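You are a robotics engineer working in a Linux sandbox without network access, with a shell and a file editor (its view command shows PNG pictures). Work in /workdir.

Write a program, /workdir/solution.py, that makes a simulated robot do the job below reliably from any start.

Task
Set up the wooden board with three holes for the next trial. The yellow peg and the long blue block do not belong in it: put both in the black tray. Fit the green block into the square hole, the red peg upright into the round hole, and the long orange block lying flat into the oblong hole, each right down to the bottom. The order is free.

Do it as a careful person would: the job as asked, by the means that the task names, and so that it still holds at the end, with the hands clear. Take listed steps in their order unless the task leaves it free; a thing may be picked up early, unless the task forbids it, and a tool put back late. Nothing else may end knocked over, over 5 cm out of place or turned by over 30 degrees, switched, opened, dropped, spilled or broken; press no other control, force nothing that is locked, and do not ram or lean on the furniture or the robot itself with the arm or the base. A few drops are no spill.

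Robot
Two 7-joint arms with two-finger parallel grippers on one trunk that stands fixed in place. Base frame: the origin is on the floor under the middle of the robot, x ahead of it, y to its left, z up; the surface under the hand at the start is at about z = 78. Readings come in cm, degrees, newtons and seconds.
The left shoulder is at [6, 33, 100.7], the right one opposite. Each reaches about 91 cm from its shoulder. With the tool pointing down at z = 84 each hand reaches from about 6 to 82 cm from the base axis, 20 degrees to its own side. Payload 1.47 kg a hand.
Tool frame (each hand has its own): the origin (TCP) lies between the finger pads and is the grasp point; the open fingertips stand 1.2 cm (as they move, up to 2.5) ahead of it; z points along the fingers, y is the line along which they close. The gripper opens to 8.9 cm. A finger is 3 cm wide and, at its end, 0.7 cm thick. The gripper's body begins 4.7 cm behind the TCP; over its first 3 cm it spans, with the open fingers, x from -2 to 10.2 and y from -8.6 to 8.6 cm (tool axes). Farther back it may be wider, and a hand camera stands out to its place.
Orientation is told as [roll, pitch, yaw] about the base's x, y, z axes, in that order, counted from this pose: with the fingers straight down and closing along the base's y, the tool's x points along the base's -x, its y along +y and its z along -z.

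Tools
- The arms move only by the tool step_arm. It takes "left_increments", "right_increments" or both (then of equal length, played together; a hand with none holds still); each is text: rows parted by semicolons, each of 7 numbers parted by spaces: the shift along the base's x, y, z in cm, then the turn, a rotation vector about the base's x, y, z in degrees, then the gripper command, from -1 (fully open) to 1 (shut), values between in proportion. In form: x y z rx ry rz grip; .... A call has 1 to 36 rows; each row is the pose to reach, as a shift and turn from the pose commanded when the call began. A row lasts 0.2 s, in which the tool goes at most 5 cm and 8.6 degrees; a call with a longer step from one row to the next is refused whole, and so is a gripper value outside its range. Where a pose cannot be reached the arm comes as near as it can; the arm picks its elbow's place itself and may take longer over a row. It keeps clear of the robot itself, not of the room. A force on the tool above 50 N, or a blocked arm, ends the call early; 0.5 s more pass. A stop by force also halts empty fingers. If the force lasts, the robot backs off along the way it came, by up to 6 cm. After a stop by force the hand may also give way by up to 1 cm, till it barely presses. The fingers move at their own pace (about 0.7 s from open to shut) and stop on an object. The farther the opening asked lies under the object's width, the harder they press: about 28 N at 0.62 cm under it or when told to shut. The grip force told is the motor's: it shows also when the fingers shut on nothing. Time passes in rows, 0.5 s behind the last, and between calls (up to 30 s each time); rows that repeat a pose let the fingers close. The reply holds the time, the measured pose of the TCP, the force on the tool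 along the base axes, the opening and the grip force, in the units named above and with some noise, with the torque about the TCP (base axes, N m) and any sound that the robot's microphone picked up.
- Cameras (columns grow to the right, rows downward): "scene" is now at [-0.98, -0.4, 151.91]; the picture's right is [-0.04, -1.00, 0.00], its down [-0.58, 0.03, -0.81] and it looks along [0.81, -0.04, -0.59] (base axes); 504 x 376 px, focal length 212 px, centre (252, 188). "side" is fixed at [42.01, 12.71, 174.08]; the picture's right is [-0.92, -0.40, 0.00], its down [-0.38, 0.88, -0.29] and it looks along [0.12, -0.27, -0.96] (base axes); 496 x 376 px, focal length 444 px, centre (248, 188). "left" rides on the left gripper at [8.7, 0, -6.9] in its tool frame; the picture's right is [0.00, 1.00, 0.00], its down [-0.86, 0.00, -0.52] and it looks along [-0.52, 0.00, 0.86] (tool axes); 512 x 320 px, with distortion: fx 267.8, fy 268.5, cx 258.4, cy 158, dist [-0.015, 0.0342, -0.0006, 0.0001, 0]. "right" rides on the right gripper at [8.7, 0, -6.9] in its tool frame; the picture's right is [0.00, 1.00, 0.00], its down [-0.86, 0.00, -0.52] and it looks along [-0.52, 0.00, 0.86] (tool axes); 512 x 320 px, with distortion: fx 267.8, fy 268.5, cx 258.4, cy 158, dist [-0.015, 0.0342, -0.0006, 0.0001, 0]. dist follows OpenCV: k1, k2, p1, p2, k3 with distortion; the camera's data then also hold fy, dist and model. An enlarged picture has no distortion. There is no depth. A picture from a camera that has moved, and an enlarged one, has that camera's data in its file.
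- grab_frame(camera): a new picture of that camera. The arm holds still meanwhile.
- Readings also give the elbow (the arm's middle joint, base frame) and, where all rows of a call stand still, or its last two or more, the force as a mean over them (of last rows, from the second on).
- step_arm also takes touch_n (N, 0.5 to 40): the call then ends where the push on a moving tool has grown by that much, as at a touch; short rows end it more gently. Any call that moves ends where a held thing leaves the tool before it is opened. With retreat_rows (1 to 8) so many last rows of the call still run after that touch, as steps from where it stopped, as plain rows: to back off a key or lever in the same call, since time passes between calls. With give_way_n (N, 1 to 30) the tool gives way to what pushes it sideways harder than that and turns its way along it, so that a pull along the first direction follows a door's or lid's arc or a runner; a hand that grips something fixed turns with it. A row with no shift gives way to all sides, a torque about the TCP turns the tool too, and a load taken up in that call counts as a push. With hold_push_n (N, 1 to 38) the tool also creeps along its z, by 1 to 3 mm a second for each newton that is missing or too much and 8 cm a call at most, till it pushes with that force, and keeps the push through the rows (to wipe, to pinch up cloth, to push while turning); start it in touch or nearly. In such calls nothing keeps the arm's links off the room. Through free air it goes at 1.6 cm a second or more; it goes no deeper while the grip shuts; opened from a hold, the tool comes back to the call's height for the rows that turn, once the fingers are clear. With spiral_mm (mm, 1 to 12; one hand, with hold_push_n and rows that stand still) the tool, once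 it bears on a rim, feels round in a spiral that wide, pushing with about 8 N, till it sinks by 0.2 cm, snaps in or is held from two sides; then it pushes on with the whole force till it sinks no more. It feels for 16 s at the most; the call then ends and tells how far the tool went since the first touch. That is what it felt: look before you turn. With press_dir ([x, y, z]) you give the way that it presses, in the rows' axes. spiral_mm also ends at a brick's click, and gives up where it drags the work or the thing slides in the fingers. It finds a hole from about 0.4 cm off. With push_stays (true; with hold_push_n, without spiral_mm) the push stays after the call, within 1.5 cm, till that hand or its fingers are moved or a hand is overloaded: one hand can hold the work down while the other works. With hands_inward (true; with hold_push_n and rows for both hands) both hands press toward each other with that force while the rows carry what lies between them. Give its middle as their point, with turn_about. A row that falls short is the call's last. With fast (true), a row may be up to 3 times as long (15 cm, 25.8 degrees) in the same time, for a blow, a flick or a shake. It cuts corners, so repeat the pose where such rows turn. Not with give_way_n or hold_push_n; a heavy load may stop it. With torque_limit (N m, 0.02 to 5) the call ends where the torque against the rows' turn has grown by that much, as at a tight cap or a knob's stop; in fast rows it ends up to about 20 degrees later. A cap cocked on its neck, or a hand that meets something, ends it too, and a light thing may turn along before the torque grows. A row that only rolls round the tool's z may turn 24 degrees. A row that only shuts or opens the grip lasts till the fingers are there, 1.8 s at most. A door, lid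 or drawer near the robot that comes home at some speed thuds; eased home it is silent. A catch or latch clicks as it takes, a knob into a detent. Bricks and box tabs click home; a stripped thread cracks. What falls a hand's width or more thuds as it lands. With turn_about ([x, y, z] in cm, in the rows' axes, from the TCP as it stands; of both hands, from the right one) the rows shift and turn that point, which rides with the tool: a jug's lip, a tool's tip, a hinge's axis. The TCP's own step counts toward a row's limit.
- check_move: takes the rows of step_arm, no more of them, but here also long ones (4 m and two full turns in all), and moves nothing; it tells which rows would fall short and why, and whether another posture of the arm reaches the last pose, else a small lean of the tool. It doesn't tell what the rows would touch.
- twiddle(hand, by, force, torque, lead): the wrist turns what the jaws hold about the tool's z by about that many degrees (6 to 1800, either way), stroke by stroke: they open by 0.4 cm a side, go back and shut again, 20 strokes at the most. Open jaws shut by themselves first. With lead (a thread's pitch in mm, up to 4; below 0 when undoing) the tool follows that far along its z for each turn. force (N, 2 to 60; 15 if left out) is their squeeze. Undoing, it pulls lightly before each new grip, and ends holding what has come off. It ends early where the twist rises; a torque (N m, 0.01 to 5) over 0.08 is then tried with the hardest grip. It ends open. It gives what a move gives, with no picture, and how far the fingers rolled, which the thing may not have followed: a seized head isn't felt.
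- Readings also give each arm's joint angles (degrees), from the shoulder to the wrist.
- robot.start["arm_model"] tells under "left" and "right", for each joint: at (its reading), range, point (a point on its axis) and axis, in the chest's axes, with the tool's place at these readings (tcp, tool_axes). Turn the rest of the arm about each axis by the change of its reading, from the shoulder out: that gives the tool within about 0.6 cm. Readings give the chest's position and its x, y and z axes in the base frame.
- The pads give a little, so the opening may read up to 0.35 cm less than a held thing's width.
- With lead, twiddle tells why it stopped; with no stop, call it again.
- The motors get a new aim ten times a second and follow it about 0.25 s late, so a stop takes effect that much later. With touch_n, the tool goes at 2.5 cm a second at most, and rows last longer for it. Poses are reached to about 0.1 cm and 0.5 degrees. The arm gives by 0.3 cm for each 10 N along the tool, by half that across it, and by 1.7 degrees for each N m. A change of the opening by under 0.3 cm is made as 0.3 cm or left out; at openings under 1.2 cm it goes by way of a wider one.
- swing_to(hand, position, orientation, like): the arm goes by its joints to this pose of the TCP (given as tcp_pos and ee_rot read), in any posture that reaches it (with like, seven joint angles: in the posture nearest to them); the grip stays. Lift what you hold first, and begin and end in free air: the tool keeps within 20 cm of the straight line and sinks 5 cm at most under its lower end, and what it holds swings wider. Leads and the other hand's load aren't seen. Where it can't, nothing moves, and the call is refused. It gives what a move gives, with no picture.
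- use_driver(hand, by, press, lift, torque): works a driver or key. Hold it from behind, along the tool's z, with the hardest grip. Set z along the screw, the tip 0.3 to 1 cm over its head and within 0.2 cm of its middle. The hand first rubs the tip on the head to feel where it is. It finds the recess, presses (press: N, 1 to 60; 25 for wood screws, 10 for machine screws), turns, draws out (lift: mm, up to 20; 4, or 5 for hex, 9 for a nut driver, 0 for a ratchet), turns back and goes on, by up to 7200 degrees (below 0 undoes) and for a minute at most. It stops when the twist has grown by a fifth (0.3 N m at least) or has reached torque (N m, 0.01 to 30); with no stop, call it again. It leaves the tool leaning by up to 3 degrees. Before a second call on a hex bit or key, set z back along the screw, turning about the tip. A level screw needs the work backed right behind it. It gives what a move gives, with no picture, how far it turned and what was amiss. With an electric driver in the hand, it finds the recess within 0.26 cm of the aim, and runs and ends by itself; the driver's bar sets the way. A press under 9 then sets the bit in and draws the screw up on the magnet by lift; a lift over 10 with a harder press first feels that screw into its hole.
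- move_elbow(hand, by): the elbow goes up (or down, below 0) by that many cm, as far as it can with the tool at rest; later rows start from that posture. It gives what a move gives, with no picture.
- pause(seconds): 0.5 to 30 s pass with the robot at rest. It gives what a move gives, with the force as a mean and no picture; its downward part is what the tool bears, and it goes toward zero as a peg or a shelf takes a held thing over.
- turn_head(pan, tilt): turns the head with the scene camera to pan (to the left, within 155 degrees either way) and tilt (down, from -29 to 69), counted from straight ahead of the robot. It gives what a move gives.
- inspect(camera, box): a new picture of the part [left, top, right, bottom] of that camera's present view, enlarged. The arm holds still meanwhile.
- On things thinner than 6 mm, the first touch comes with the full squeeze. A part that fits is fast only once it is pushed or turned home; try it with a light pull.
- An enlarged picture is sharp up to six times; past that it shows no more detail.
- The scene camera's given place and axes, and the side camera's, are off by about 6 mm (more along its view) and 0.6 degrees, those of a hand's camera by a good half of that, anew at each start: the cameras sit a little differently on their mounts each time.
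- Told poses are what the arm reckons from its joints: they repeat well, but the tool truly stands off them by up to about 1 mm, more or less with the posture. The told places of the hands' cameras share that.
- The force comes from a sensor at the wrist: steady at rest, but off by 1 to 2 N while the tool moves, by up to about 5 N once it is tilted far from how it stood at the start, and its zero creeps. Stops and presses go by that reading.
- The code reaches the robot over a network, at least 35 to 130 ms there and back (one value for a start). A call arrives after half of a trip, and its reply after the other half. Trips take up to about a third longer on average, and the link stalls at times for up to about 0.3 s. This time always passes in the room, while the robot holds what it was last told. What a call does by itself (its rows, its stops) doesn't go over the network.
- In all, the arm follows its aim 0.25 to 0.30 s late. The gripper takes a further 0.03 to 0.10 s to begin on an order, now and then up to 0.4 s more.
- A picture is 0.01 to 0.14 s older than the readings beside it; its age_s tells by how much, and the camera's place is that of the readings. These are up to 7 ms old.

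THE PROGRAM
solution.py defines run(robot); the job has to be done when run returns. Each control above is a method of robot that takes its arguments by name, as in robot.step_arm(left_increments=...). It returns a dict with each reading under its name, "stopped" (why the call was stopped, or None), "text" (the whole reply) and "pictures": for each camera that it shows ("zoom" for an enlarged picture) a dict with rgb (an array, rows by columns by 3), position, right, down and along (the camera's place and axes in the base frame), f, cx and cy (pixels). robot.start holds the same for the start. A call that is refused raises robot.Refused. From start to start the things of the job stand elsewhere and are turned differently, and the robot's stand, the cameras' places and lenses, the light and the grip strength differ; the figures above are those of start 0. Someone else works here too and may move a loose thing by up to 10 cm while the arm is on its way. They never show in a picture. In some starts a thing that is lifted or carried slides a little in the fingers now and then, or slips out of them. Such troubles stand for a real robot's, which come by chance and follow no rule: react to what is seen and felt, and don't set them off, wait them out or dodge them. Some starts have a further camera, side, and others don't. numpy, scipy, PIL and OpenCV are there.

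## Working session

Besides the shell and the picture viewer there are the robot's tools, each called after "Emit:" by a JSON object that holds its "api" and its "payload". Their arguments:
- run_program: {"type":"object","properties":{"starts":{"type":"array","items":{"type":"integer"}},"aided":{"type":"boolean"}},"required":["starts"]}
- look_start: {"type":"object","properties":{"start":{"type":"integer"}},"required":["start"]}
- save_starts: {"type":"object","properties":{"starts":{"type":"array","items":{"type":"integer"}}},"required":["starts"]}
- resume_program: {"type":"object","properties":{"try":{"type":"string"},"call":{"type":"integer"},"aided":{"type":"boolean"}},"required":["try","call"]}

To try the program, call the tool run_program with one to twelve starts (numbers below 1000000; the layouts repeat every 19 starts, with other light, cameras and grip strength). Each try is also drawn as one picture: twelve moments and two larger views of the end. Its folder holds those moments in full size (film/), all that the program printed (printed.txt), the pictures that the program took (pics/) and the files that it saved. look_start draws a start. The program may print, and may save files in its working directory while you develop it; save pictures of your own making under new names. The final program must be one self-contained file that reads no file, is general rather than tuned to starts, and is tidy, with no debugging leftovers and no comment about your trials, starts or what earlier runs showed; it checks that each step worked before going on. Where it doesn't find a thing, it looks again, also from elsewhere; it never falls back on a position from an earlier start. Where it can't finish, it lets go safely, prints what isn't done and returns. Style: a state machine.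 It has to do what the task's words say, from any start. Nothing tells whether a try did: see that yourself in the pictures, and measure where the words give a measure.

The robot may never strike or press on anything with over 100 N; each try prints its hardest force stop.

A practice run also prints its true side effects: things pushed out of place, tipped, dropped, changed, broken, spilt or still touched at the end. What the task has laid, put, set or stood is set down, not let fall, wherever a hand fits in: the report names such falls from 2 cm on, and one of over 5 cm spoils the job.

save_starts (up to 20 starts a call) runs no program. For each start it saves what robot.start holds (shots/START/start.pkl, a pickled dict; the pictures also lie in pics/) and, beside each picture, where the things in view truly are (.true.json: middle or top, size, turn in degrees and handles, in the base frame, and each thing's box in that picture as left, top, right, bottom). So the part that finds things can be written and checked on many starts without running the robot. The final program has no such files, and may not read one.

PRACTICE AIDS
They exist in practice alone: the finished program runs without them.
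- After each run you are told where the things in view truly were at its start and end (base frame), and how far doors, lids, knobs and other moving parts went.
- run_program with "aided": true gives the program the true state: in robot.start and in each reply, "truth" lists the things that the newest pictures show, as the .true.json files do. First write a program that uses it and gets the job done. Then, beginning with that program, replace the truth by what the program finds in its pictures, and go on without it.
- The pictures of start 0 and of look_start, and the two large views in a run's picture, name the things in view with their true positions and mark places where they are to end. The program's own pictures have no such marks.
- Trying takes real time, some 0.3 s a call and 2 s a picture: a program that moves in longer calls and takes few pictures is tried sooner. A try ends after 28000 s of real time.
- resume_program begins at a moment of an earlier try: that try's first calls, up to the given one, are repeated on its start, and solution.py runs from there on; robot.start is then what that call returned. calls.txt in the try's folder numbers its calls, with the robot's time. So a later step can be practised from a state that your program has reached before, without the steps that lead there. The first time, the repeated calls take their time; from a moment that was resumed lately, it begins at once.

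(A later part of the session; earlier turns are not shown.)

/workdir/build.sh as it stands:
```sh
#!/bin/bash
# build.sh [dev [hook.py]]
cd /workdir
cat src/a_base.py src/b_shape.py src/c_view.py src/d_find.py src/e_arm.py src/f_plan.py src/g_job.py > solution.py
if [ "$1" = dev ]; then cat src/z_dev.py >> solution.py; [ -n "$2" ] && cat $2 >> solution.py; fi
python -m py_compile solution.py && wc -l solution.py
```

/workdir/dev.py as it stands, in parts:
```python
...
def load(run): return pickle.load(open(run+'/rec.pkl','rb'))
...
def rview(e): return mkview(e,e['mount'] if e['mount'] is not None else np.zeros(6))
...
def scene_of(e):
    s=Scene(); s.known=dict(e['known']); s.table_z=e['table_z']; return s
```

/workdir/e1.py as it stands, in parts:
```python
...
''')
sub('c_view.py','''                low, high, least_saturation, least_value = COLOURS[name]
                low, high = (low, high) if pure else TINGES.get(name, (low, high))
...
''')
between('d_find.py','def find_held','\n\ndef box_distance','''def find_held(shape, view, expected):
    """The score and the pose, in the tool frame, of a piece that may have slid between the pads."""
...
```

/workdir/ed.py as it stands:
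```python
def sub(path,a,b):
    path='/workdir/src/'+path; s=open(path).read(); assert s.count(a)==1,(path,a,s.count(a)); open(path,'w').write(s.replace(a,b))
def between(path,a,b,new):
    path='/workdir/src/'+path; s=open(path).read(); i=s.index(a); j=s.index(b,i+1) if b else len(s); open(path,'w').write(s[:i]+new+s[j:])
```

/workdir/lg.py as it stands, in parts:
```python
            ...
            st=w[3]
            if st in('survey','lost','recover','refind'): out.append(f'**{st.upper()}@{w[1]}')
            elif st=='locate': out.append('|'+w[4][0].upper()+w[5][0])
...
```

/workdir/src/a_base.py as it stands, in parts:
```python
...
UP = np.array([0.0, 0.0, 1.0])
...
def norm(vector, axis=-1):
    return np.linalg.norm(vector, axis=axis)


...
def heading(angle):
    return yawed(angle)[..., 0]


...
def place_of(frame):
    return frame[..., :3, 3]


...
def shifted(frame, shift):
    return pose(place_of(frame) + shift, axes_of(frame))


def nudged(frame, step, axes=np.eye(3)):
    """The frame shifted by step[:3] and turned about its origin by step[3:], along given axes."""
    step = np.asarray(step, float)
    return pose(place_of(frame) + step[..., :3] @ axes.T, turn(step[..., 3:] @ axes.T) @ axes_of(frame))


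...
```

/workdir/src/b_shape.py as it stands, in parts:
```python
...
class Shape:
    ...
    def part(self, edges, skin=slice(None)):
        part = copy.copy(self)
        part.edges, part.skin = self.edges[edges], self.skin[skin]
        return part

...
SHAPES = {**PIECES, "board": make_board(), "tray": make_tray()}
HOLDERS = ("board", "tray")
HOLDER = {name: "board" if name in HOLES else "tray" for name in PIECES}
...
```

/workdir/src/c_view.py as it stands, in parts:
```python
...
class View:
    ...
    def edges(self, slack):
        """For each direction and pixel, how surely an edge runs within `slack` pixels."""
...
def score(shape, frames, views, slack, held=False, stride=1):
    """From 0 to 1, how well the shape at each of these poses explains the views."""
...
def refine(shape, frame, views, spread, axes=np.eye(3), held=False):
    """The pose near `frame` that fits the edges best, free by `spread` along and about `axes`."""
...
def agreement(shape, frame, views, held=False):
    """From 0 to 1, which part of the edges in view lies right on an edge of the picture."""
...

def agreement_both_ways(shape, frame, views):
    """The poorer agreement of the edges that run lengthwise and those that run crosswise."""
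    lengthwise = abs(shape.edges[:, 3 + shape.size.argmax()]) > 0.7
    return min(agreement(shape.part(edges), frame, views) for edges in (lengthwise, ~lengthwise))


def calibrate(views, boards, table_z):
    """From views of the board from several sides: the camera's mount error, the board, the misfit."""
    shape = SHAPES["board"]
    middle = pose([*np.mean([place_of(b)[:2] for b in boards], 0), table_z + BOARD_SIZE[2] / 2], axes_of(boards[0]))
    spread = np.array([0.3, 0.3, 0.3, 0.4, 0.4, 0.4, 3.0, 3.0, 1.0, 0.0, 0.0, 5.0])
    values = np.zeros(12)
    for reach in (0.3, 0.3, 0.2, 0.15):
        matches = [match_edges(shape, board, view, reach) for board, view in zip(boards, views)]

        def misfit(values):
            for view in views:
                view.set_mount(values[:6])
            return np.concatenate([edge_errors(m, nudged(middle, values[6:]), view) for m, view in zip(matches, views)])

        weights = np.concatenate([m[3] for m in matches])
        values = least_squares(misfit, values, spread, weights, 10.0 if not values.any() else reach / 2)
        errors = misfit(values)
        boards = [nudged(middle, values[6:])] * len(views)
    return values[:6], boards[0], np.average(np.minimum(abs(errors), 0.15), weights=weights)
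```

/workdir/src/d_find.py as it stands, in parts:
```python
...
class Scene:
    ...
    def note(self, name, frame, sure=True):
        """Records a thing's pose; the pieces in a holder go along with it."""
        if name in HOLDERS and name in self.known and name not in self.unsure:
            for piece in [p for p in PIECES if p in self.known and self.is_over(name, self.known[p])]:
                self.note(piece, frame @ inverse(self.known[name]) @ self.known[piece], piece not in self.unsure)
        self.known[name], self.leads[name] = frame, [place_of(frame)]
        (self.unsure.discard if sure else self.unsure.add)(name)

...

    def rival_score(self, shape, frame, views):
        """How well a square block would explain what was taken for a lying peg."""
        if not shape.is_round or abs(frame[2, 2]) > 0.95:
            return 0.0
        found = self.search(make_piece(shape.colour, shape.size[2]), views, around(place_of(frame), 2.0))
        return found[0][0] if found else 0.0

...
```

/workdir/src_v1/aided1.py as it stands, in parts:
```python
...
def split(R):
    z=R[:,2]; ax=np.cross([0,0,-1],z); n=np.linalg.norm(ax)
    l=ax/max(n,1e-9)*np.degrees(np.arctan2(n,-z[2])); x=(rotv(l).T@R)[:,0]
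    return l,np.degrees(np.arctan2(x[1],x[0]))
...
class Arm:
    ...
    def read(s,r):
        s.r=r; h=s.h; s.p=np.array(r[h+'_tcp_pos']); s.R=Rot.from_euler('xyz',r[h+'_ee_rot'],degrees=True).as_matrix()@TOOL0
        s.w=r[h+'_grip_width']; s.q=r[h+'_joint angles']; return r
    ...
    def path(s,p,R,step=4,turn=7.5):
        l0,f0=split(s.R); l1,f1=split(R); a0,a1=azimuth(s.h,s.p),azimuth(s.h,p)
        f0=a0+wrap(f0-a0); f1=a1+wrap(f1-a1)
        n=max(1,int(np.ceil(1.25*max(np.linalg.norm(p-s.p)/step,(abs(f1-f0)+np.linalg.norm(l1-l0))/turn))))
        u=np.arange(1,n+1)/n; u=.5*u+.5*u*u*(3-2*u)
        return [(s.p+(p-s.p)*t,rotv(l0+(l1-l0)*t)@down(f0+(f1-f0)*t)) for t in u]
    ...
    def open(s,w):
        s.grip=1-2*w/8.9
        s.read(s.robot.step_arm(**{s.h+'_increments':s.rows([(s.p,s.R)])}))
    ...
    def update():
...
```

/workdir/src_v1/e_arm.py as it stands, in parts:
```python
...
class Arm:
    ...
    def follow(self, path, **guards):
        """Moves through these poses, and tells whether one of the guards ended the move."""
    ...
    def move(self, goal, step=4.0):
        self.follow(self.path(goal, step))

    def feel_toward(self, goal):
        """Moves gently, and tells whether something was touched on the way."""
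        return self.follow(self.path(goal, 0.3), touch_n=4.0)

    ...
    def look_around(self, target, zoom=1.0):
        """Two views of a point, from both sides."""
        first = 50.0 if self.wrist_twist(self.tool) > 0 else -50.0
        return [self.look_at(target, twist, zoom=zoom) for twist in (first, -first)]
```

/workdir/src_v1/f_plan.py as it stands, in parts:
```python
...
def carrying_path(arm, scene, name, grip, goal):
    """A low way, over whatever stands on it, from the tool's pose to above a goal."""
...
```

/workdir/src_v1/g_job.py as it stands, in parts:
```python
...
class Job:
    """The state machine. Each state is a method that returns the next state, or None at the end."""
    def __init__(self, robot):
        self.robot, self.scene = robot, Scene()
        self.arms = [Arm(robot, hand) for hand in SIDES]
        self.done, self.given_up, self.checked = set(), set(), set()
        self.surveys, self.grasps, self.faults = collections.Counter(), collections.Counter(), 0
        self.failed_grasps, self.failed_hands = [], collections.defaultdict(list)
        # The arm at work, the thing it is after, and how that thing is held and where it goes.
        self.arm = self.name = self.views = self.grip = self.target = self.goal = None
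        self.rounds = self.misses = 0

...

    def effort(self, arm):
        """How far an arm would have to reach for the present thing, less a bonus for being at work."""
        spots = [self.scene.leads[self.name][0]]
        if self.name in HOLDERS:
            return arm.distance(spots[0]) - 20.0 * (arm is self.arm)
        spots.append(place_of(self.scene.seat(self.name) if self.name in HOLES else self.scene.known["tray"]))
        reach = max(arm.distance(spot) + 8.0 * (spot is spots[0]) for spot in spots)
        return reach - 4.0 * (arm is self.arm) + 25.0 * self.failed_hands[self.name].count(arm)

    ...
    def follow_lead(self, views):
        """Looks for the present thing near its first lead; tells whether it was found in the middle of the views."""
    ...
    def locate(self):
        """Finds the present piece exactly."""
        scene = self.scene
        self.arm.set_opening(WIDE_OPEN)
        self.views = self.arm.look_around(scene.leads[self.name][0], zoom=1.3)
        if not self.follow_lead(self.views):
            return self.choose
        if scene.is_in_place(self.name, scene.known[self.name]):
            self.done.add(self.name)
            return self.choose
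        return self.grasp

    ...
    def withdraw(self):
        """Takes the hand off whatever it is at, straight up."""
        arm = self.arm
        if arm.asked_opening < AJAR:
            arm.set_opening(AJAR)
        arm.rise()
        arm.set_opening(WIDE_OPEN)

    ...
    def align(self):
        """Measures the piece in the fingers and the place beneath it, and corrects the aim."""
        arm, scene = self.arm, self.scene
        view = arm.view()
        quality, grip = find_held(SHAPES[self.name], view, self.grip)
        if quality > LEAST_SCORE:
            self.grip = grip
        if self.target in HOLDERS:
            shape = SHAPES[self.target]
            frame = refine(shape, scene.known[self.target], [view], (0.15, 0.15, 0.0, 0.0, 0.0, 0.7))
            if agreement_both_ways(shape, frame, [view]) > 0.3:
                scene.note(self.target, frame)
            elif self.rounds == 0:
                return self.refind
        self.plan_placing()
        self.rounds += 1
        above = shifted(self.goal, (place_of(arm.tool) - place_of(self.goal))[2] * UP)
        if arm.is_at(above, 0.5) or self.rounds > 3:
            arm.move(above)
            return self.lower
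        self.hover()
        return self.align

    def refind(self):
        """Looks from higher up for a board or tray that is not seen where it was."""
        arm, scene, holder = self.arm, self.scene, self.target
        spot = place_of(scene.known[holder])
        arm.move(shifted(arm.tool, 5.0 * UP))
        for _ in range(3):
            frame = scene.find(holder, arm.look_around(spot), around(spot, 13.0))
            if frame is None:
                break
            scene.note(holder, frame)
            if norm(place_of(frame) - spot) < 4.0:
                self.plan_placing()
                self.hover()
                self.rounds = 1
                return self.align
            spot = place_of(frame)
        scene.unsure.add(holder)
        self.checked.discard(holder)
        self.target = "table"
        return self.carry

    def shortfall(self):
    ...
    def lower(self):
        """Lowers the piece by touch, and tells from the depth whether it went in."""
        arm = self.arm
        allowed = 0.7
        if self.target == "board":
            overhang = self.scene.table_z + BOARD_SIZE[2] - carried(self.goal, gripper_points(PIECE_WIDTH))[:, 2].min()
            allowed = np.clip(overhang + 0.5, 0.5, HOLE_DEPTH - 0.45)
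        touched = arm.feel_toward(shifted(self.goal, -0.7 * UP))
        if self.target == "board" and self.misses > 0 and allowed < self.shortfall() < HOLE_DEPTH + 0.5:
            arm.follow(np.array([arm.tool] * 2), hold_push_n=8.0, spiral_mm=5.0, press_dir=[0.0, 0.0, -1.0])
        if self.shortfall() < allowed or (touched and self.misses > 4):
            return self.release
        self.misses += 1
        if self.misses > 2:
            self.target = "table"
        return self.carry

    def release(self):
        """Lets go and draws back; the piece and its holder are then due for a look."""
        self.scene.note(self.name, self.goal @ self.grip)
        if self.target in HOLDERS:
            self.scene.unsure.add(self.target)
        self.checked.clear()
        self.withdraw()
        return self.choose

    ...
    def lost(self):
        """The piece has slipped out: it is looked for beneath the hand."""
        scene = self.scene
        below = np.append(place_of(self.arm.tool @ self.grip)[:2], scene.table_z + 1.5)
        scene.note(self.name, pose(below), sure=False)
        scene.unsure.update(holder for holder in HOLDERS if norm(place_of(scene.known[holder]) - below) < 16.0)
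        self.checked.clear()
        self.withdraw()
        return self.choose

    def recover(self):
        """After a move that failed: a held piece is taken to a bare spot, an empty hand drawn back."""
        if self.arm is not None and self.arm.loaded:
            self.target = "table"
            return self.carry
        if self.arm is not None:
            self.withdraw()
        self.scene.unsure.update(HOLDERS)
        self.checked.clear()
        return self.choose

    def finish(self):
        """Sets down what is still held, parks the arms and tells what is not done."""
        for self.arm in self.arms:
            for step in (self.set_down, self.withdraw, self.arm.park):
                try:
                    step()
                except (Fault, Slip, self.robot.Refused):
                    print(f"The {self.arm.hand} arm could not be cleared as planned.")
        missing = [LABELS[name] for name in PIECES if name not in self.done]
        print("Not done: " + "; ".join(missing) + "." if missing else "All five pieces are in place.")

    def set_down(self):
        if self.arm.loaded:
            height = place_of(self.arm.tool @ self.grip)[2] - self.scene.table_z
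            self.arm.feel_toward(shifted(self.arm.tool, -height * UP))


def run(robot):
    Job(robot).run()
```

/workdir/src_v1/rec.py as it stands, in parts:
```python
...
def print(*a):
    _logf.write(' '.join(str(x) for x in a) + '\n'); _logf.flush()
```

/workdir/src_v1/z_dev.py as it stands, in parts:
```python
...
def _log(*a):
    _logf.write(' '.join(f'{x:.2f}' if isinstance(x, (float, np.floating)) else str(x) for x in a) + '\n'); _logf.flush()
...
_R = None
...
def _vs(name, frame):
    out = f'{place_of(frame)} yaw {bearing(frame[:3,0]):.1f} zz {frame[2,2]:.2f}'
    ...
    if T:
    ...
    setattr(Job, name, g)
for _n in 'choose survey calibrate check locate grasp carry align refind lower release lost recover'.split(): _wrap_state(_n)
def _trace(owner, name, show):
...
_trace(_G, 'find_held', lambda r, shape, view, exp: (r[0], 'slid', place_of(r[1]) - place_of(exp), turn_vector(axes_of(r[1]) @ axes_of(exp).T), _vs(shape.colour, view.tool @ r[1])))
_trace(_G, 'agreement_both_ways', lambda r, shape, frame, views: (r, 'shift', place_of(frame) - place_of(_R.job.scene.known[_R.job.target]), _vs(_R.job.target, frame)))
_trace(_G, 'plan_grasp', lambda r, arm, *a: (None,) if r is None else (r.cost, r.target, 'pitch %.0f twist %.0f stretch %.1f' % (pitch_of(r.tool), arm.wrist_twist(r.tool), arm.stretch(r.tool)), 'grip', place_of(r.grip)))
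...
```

```bash
cd /workdir && grep -n -A45 "locate red" runs/005_start18/log.txt | cut -c1-220 | head -70; echo; grep -n -B8 -A8 -i "left the tool" runs/004_start10/log.txt | cut -c1-260
```

```text
105:[262s #151 p39] locate red left 
106-    search_tilted [0.47, 0.46, 0.47, 0.47, 0.46, 0.44]
107-    find red 0.47 [80.86 30.68 80.99] yaw 0.0 zz 1.00 | err [-0.04 -0.12 -0.01] dyaw -18.0 tilt 0
108-    done ['blue', 'green', 'orange', 'yellow']
109-[268s #156 p41] grasp red left 
110-    plan_grasp 1.98 board pitch 16 twist 2 stretch 60.6 grip [-0.39  0.    2.74]
111-    track 0.53 shift [-0.04 -0.03  0.  ] [80.82 30.65 80.99] yaw -174.0 zz 1.00 | err [-0.08 -0.15 -0.01] dyaw -12.0 tilt 0
112-[282s #164 p42] carry red left board
113-    hover board at [59.71  9.92 88.23] goal [59.73  9.92 84.53] pitch 16 twist 23 stretch 45.3 w 2.99
114-[286s #165 p42] align red left 
115-    find_held 0.62 slid [-0.8   0.11  0.15] [-0.12 -9.83 -0.28] [59.36  9.81 85.13] yaw -179.5 zz 0.98 | err [-0.84 -0.09 -0.37] dyaw -17.5 tilt 0
116-    agreement_both_ways 0.80 shift [-0.2  -0.06  0.  ] [59.91  8.36 79.29] yaw 179.8 zz 1.00 | err [-0.09 -0.14 -0.01] dyaw -0.2 tilt 0
117-    hover board at [59.74  9.91 88.96] goal [59.72  9.96 84.91] pitch 26 twist 23 stretch 41.9 w 2.99
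118-[288s #167 p43] align red left 
119-    find_held 0.62 slid [-0.07 -0.08  0.15] [-0.07  0.04 -0.2 ] [59.96  9.91 85.68] yaw 180.0 zz 1.00 | err [-0.84 -0.09 -0.52] dyaw -17.0 tilt 10
120-    agreement_both_ways 0.70 shift [0.   0.01 0.  ] [59.91  8.38 79.29] yaw 179.8 zz 1.00 | err [-0.09 -0.12 -0.01] dyaw -0.2 tilt 0
121-[290s #169 p44] lower red left board
122-    stop#170 stopped in row 13 (left hand): the force on the to [59.68, 9.95, 86.28] [0.0, 0.0, 0.3]
123-    shortfall 1.21 xy [-0.04  0.07]
124-[293s #170 p44] release red left 
125-[296s #173 p44] check board left 
126-    find board 0.79 [59.96  8.39 79.29] yaw 179.8 zz 1.00 | err [-0.04 -0.11 -0.01] dyaw -0.2 tilt 0
127-    find orange 0.87 [59.96  2.85 80.29] yaw -0.1 zz 0.00 | err [-0.04 -0.15 -0.01] dyaw -0.1 tilt 0
128-    find green 0.87 [59.96 15.1  80.29] yaw -3.1 zz 1.00 | err [-0.04 -0.1  -0.01] dyaw -1.1 tilt 0
129-    find red None
130-    done ['blue', 'green', 'orange', 'yellow']
131:[303s #179 p46] locate red left 
132-    search_tilted [0.49, 0.49, 0.49, 0.49, 0.49, 0.22]
133-    find red 0.49 [54.53  9.45 80.94] yaw 1.0 zz 0.57 | err [-0.07 -0.05  0.04] dyaw 10.0 tilt 124
134-    done ['blue', 'green', 'orange', 'yellow']
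135:[312s #185 p48] locate red left 
136-    search_tilted [0.57, 0.57, 0.57, 0.57, 0.57, 0.56]
137-    find red 0.57 [54.56  9.4  81.  ] yaw 1.0 zz 0.58 | err [-0.04 -0.1   0.1 ] dyaw 10.0 tilt 124
138-    done ['blue', 'green', 'orange', 'yellow']
139-[320s #191 p50] grasp red left 
140-    plan_grasp 1.84 board pitch -15 twist 20 stretch 53.5 grip [-0.    0.    1.39]
141-    track 0.35 shift [-0.   -0.01  0.  ] [54.56  9.4  81.  ] yaw 174.1 zz 0.58 | err [-0.04 -0.1   0.1 ] dyaw 3.1 tilt 124
142-    give_way moved
143:[328s #196 p51] locate red left 
144-    search_tilted [0.58, 0.58, 0.6, 0.6, 0.6, 0.6]
145-    find red 0.60 [54.55  9.42 80.94] yaw 1.0 zz 0.57 | err [-0.05 -0.08  0.04] dyaw 10.0 tilt 124
146-    done ['blue', 'green', 'orange', 'yellow']
147-[335s #202 p53] grasp red left 
148-    plan_grasp 1.79 board pitch -15 twist 20 stretch 53.5 grip [-0.    0.    1.39]
149-    track 0.34 shift [-0.01 -0.03  0.  ] [54.53  9.4  80.94] yaw 174.1 zz 0.57 | err [-0.07 -0.1   0.04] dyaw 3.1 tilt 124
150-    give_way moved
151:[344s #207 p54] locate red left 
152-    search_tilted [0.58, 0.58, 0.58, 0.58, 0.58, 0.57]
153-    find red 0.58 [54.56  9.43 80.93] yaw -16.4 zz 0.57 | err [-0.04 -0.07  0.03] dyaw -7.4 tilt 124
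154-    done ['blue', 'green', 'orange', 'yellow']
155-[351s #213 p56] grasp red left 
156-    plan_grasp 1.82 board pitch -15 twist 20 stretch 53.5 grip [-0.    0.    1.39]
157-    track 0.35 shift [-0.03 -0.04  0.  ] [54.53  9.4  80.93] yaw 174.1 zz 0.57 | err [-0.07 -0.1   0.03] dyaw 3.1 tilt 124
158-[368s #221 p57] carry red left board
159-    hover board at [59.09 10.09 86.84] goal [59.1  10.12 82.86] pitch 40 twist 8 stretch 36.4 w 2.97
160-[371s #222 p57] align red left 
161-    find_held 0.85 slid [ 0.03 -0.02  0.12] [-0.01 -0.03 -0.02] [60.05  9.85 85.7 ] yaw 164.9 zz 1.00 | err [-0.05 -0.05 -0.  ] dyaw 7.9 tilt 179
162-    agreement_both_ways 0.87 shift [-0.03 -0.    0.  ] [59.93  8.39 79.29] yaw 179.9 zz 1.00 | err [-0.07 -0.11 -0.01] dyaw -0.1 tilt 0
163-[373s #224 p58] lower red left board
164-    stop#225 stopped in row 15 (left hand): the force on the to [59.03, 10.06, 83.51] [0.4, -0.4, -0.1]
165-    shortfall 0.57 xy [ 0.06 -0.07]
166-[377s #225 p58] release red left 
167-[380s #228 p58] check board left 
168-    find board 0.75 [59.96  8.36 79.29] yaw 179.8 zz 1.00 | err [-0.04 -0.14 -0.01] dyaw -0.2 tilt 0
169-    find orange 0.88 [59.96  2.82 80.29] yaw -0.1 zz 0.00 | err [-0.04 -0.18 -0.01] dyaw -0.1 tilt 0
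170-    find green 0.74 [59.96 15.07 80.29] yaw -2.8 zz 1.00 | err [-0.04 -0.13 -0.01] dyaw -0.8 tilt 0
171-    search_tilted [0.14, 0.15, 0.13, 0.11, 0.1, 0.24]
172-    find red 0.38 [59.87  9.8  81.79] yaw 0.0 zz 1.00 | err [-0.03 -0.1  -0.01] dyaw 23.0 tilt 180
173-    done ['blue', 'green', 'orange', 'red', 'yellow']
174-[388s #234 p60] check tray left 

1-yellow right 11.6
2-   [29.0, 12.8, -8.4, 99.7, 1.8, 67.7, 86.2]
3-   [21.0, 38.4, 5.1, 61.0, -2.7, 92.7, 1.4]
4-   [18.6, -11.5, 5.5, 138.3, 1.9, 28.1, -1.4]
5-   [20.7, 12.8, 6.8, 99.6, -1.7, 67.8, -86.4]
6-   tilt 0 [28.4, 20.9, 2.3, 96.4, -1.0, 63.0, -59.3]
7-   w 3.01 24.1 [0.3, -0.5, 0.3]
8:   ! right [55.  -4.3 91.9] err 0.09 0.0 [27.7, 21.2, 3.2, 97.3, -1.3, 61.8, -58.9] stopped in row 5 (right hand): the held thing left the tool;
9-   moved tray [74.9 -3.7 79.6] [112.   -2.   79.6] -178.0 0
10-   ! right [107.3  -2.5  86.7] err 34.65 22.7 [26.2, 68.1, -6.6, 21.5, 6.2, 83.8, -2.2] None
11-   moved tray [112.   -2.   79.6] [74.9 -3.7 79.6] 146.0 0
12-   moved tray [74.9 -3.7 79.6] [112.   -2.   79.6] -178.0 0
13-   w 0.0 [26.2, 68.1, -6.6, 21.5, 6.2, 83.8, -2.2]
14-LOST
15-   ! right [72.9 -2.  99.1] err 7.29 0.1 [26.1, 67.1, -6.5, 22.3, 6.3, 84.0, -2.2] None
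16-   moved tray [112.   -2.   79.6] [74.9 -3.7 79.6] 146.0 0
```

```bash
cd /workdir && ls shots | tr '\n' ' '; cat > t17.py <<'E'
from dev import *
from multiprocessing import Pool
def job(run):
    L=load(run); out=[]; rng=np.random.default_rng(0)
    for k,e in enumerate(L):
        t=e['tag'].split()
        if t[0] not in('align',): continue
        h=HOLDER[t[1]]; sh=SHAPES[h]; v=rview(e); K=e['known'][h]; row=[]
        for j in range(7):
            d=np.zeros(6)
            if j in(1,2,3): d[:3]=K[:3,sh.size.argmax()]*rng.choice([-1,1])*rng.uniform(1.5,10)
            if j>3: d[:3]=heading(rng.uniform(0,360))*rng.uniform(1.5,10)
            f=refine(sh,nudged(K,d),[v],(0.15,0.15,0,0,0,0.7))
            row.append((agreement_both_ways(sh,f,[v]),agreement(sh,f,[v]),score(sh,f[None],[v],.25)[0],norm(d)))
        out.append((h,np.array(row)))
    return out
if __name__=='__main__':
    R=sum(Pool(2).map(job,sum((sorted(glob.glob('runs/'+g)) for g in sys.argv[1:]),[])),[])
    for h in HOLDERS:
        A=np.array([r for n,r in R if n==h])
        for m,nm in enumerate(('both','all','score')):
            print(h,nm,'true',np.percentile(A[:,0,m],[0,5,25,50]),'along',np.percentile(A[:,1:4,m],[50,75,95,100]),'any',np.percentile(A[:,4:,m],[50,75,95,100]))
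E
time python t17.py '006*' '007*'
```

```text
0 1 10 11 12 13 14 15 16 17 18 2 3 4 5 6 7 8 9 board both true [0.31 0.33 0.73 0.85] along [0.05 0.1  0.27 0.37] any [0.03 0.05 0.1  0.23]
board all true [0.53 0.68 0.81 0.9 ] along [0.5  0.6  0.69 0.76] any [0.08 0.16 0.25 0.37]
board score true [0.24 0.28 0.37 0.52] along [0.28 0.34 0.39 0.49] any [0.05 0.11 0.2  0.3 ]
tray both true [0.   0.01 0.5  0.58] along [0.01 0.03 0.07 0.21] any [0.02 0.03 0.06 0.16]
tray all true [0.53 0.54 0.63 0.68] along [0.34 0.39 0.5  0.66] any [0.04 0.16 0.31 0.6 ]
tray score true [0.36 0.38 0.48 0.56] along [0.17 0.26 0.4  0.53] any [0.05 0.09 0.19 0.33]
real	0m31.612s
user	1m0.126s
sys	0m0.621s
```

```bash
cd /workdir && cat > e2.py <<'E'
from ed import *
between('c_view.py','def agreement_both_ways','\n\ndef calibrate','''def is_confirmed(shape, frame, views):
    """Whether the board's or tray's edges are where this pose has them, lengthwise and crosswise."""
    if shape.colour == "black" and agreement(shape, frame, views) > 0.5:
        return True
    lengthwise = abs(shape.edges[:, 3 + shape.size.argmax()]) > 0.7
    return all(agreement(shape.part(edges), frame, views) > 0.3 for edges in (lengthwise, ~lengthwise))
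''')
sub('d_find.py','''    def rival_score(self''','''    def confirm(self, holder, views):
        """Trims the pose of the board or the tray, and tells whether it is still seen there."""
        shape = SHAPES[holder]
        frame = refine(shape, self.known[holder], views, (0.15, 0.15, 0.0, 0.0, 0.0, 0.7))
        if not is_confirmed(shape, frame, views):
            return False
        self.note(holder, frame)
        return True

    def holders_near(self, point, reach):
        return [name for name in HOLDERS if name in self.known and norm(place_of(self.known[name]) - point) < reach]

    def rival_score(self''')
sub('g_job.py','''        if self.target in HOLDERS:
            shape = SHAPES[self.target]
            frame = refine(shape, scene.known[self.target], [view], (0.15, 0.15, 0.0, 0.0, 0.0, 0.7))
            if agreement_both_ways(shape, frame, [view]) > 0.3:
                scene.note(self.target, frame)
            elif self.rounds == 0:
                return self.refind
''','''        if self.target in HOLDERS and not scene.confirm(self.target, [view]) and self.rounds == 0:
            return self.refind
''')
sub('g_job.py','''        self.views = self.arm.look_around(scene.leads[self.name][0], zoom=1.3)
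        if not self.follow_lead(self.views):
''','''        spot = scene.leads[self.name][0]
        self.views = self.arm.look_around(spot, zoom=1.3)
        moved = {holder for holder in scene.holders_near(spot, 11.0) if not scene.confirm(holder, self.views)}
        if moved - self.doubted:
            self.doubted |= moved
            self.doubt(moved)
            return self.choose
        if not self.follow_lead(self.views):
''')
sub('g_job.py','''        self.done, self.given_up, self.checked = set(), set(), set()
''','''        self.done, self.given_up, self.checked, self.doubted = set(), set(), set(), set()
''')
sub('g_job.py','''    def effort(self, arm):''','''    def doubt(self, holders):
        """Makes these holders due for a look at once, and the others before the end."""
        self.scene.unsure.update(holder for holder in holders if holder in HOLDERS)
        self.checked.clear()

    def effort(self, arm):''')
sub('g_job.py','''        scene.unsure.add(holder)
        self.checked.discard(holder)
        self.target = "table"
        return self.carry
''','''        return self.set_aside

    def set_aside(self):
        """Takes the piece to a bare spot, so that all can be looked at anew."""
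        self.doubt([self.target])
        self.target = "table"
        return self.carry
''')
sub('g_job.py','''        self.misses += 1
        if self.misses > 2:
            self.target = "table"
        return self.carry
''','''        self.misses += 1
        return self.set_aside if self.misses > 2 else self.carry
''')
sub('g_job.py','''        self.scene.note(self.name, self.goal @ self.grip)
        if self.target in HOLDERS:
            self.scene.unsure.add(self.target)
        self.checked.clear()
''','''        self.scene.note(self.name, self.goal @ self.grip)
        self.doubt([self.target])
        self.doubted.clear()
''')
sub('g_job.py','''        scene.unsure.update(holder for holder in HOLDERS if norm(place_of(scene.known[holder]) - below) < 16.0)
        self.checked.clear()
''','''        self.doubt(scene.holders_near(below, 16.0))
''')
between('g_job.py','    def recover(self)','    def finish','''    def recover(self):
        """After a move that failed: a held piece is set aside or else down, and the hand drawn back."""
        if self.arm is not None and self.arm.loaded and self.target != "table":
            return self.set_aside
        if self.arm is not None:
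            self.set_down()
            self.withdraw()
        self.doubt(HOLDERS)
        return self.choose

''')
between('g_job.py','    def set_down(self)','\n\ndef run','''    def set_down(self):
        """Lowers a held piece onto whatever is beneath it."""
        arm = self.arm
        if arm.loaded:
            arm.feel_toward(shifted(arm.tool, (self.scene.table_z - place_of(arm.tool @ self.grip)[2]) * UP))
            self.scene.note(self.name, arm.tool @ self.grip, sure=False)
''')
sub('z_dev.py',"""_trace(_G, 'agreement_both_ways', lambda r, shape, frame, views: (r, 'shift', place_of(frame) - place_of(_R.job.scene.known[_R.job.target]), _vs(_R.job.target, frame)))""",
"""_trace(_G, 'is_confirmed', lambda r, shape, frame, views: (r, shape.colour, agreement(shape, frame, views), _vs('board' if shape.colour == 'wood' else 'tray', frame)))""")
sub('z_dev.py',"refind lower release lost recover","refind set_aside lower release lost recover")
E
python e2.py
sed -i "s/elif w\[0\]=='agreement_both_ways'.*/elif w[0]=='is_confirmed' and w[1]=='False': out.append('**unconf-'+w[2])\n        elif w[0]=='HOOK': out.append('<<'+' '.join(w[1:])+'>>')/; s/('survey','lost','recover','refind')/('survey','lost','recover','refind','set_aside')/" lg.py
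cat > t18.py <<'E'
from dev import *
from multiprocessing import Pool
def job(run):
    L=load(run); out=[]
    for k,e in enumerate(L):
        t=e['tag'].split(); sc=scene_of(e)
        if k+1<len(L) and L[k+1]['tag']==e['tag'] and L[k-1]['tag']!=e['tag'] and t[0]=='locate':
            vs=[rview(e),rview(L[k+1])]
            for h in sc.holders_near(place_of(sc.known[t[1]]),11): 
                K=sc.known[h]; r=sc.confirm(h,vs); out.append((t[1],h,r,round(float(norm(place_of(K)-place_of(sc.known[h]))),2)))
    return f'{run} {out}'
if __name__=='__main__':
    for r in Pool(2).map(job,sum((sorted(glob.glob('runs/'+g)) for g in sys.argv[1:]),[])): print(r)
E
time python t18.py '006*' '007*'
```

```text
runs/006_start1 [('yellow', 'board', True, 0.03), ('blue', 'board', True, 0.02)]
runs/006_start12 [('yellow', 'board', True, 0.02), ('blue', 'board', True, 0.06)]
runs/006_start13 [('yellow', 'board', True, 0.04), ('blue', 'board', True, 0.05)]
runs/006_start14 [('yellow', 'board', True, 0.06), ('blue', 'board', True, 0.09)]
runs/006_start2 [('yellow', 'board', True, 0.04), ('blue', 'board', True, 0.02)]
runs/006_start3 [('yellow', 'board', True, 0.03), ('blue', 'board', True, 0.05)]
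runs/006_start4 [('yellow', 'board', True, 0.05), ('blue', 'board', True, 0.02)]
runs/006_start8 [('yellow', 'board', True, 0.03), ('blue', 'board', True, 0.04)]
runs/007_start11 [('yellow', 'board', True, 0.03), ('blue', 'board', True, 0.01), ('red', 'tray', True, 0.08)]
runs/007_start15 [('yellow', 'board', True, 0.03), ('blue', 'board', True, 0.02)]
runs/007_start16 [('yellow', 'board', True, 0.05), ('blue', 'board', True, 0.06)]
runs/007_start17 [('yellow', 'board', True, 0.03), ('blue', 'board', True, 0.03)]
runs/007_start26 [('yellow', 'board', True, 0.0), ('blue', 'board', True, 0.04)]
runs/007_start29 [('yellow', 'board', True, 0.04), ('blue', 'board', True, 0.04)]
runs/007_start37 [('yellow', 'board', True, 0.03), ('blue', 'board', True, 0.02)]
runs/007_start5 [('yellow', 'board', True, 0.03), ('blue', 'board', True, 0.06)]
runs/007_start6 [('yellow', 'board', True, 0.03), ('blue', 'board', True, 0.05)]
runs/007_start9 [('yellow', 'board', True, 0.07), ('blue', 'board', True, 0.04)]
real	0m2.165s
user	0m3.919s
sys	0m0.228s
```

```bash
cd /workdir && cat > mkhook.py <<'E'
import pickle,sys
S=eval(sys.argv[1])
keys={}
for k,v in S.items():
    st=pickle.load(open(f'shots/{k}/start.pkl','rb')); keys[tuple(round(x) for x in list(st['left_tcp_pos'])+list(st['right_tcp_pos']))+(round(st['pictures']['scene']['f']),)]=v
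assert len(keys)==len(S)
open('hook.py','w').write('_KEYS=%r\n'%keys+open('hook_body.py').read())
E
cat > hook_body.py <<'E'
def _hook(job, R):
    st = R.start; me = np.array(list(st['left_tcp_pos']) + list(st['right_tcp_pos']) + [st['pictures']['scene']['f']])
    sc = _KEYS[min(_KEYS, key=lambda k: norm(np.array(k) - me))]; _log('HOOK', sc); used = set()
    def once(kind, name):
        if (kind, name) in used or name[0] not in sc.get(kind, ''): return False
        used.add((kind, name)); _log('HOOK', kind, name); return True
    def drop(arm):
        for g in (0.0, 1.0): arm.read(R.step_arm(**{arm.hand + '_increments': f'0 0 0 0 0 0 {g}'}))
        raise Slip
    hover = Job.hover
    def hover2(self):
        arm = self.arm; path = carrying_path(arm, self.scene, self.name, self.grip, self.goal)
        n0 = len(arm.path(path[np.argmax(norm((place_of(path) - place_of(arm.tool))[:, :2]) > 0.05) - 1], 2.0))
        for kind, f in (('drop0', 0.0), ('drop25', 0.25), ('drop5', 0.5), ('drop8', 0.8), ('drop1', 1.0)):
            if once(kind, self.name):
                arm.follow(path[:int(n0 + f * (len(path) - n0))]); drop(arm)
        if once('tray', self.name):
            T = self.scene.known['tray']; g = arm.tool.copy(); g[:2, 3] = (place_of(T) + 2.5 * T[:3, 1] * (1 if self.name == 'red' else -1))[:2]
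            arm.follow(carrying_path(arm, self.scene, self.name, self.grip, g)); drop(arm)
        if once('topple', self.name):
            arm.follow(path[:int(n0 + 0.15 * (len(path) - n0))])
            arm.move(nudged(arm.tool, [0, 0, 0, *(arm.tool[:3, 1] * 40)])); drop(arm)
        if once('slide', self.name):
            self.grip = nudged(self.grip, [0.6, 0, -0.6, 0, 18, 0])
        hover(self)
    Job.hover = hover2
    grasp = Job.grasp
    def grasp2(self):
        if once('piece', self.name):
            self.scene.note(self.name, nudged(self.scene.known[self.name], [-5, 4, 0, 0, 0, 20]))
        if once('nudge', self.name):
            self.scene.note(self.name, nudged(self.scene.known[self.name], [-1.0, 1.2, 0, 0, 0, 10]))
        r = grasp(self)
        if self.arm.loaded and self.target in HOLDERS and once('holder', self.name):
            self.scene.note(self.target, nudged(self.scene.known[self.target], [-5, -6, 0, 0, 0, 15]))
        if self.arm.loaded and self.target in HOLDERS and once('along', self.name):
            K = self.scene.known[self.target]
            self.scene.note(self.target, shifted(K, 4.0 * K[:3, SHAPES[self.target].size.argmax()]))
        return r
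    Job.grasp = grasp2
    locate = Job.locate
    def locate2(self):
        if once('lead', self.name):
            self.scene.note(self.name, nudged(self.scene.known[self.name], [-7, 7, 0, 0, 0, 20]))
        if once('board', self.name):
            self.scene.note('board', nudged(self.scene.known['board'], [-4, -7, 0, 0, 0, 20]))
        return locate(self)
    Job.locate = locate2
    lower = Job.lower
    def lower2(self):
        if once('late', self.name):
            self.goal = shifted(self.goal, [1.5, 1.0, 0]); self.arm.move(shifted(self.arm.tool, [1.5, 1.0, 0]))
        return lower(self)
    Job.lower = lower2
E
python mkhook.py "{0:{'drop5':'ybogr'},1:{'drop1':'ybogr'},2:{'drop0':'ybogr'},3:{'tray':'ogr'},4:{'piece':'ygr','holder':'yo','along':'bg','nudge':'o'},6:{'topple':'ybr','slide':'og'},8:{'lead':'ogr','board':'b','slide':'yr','late':'o'}}" && ./build.sh dev hook.py
```

```text
1659 solution.py
```

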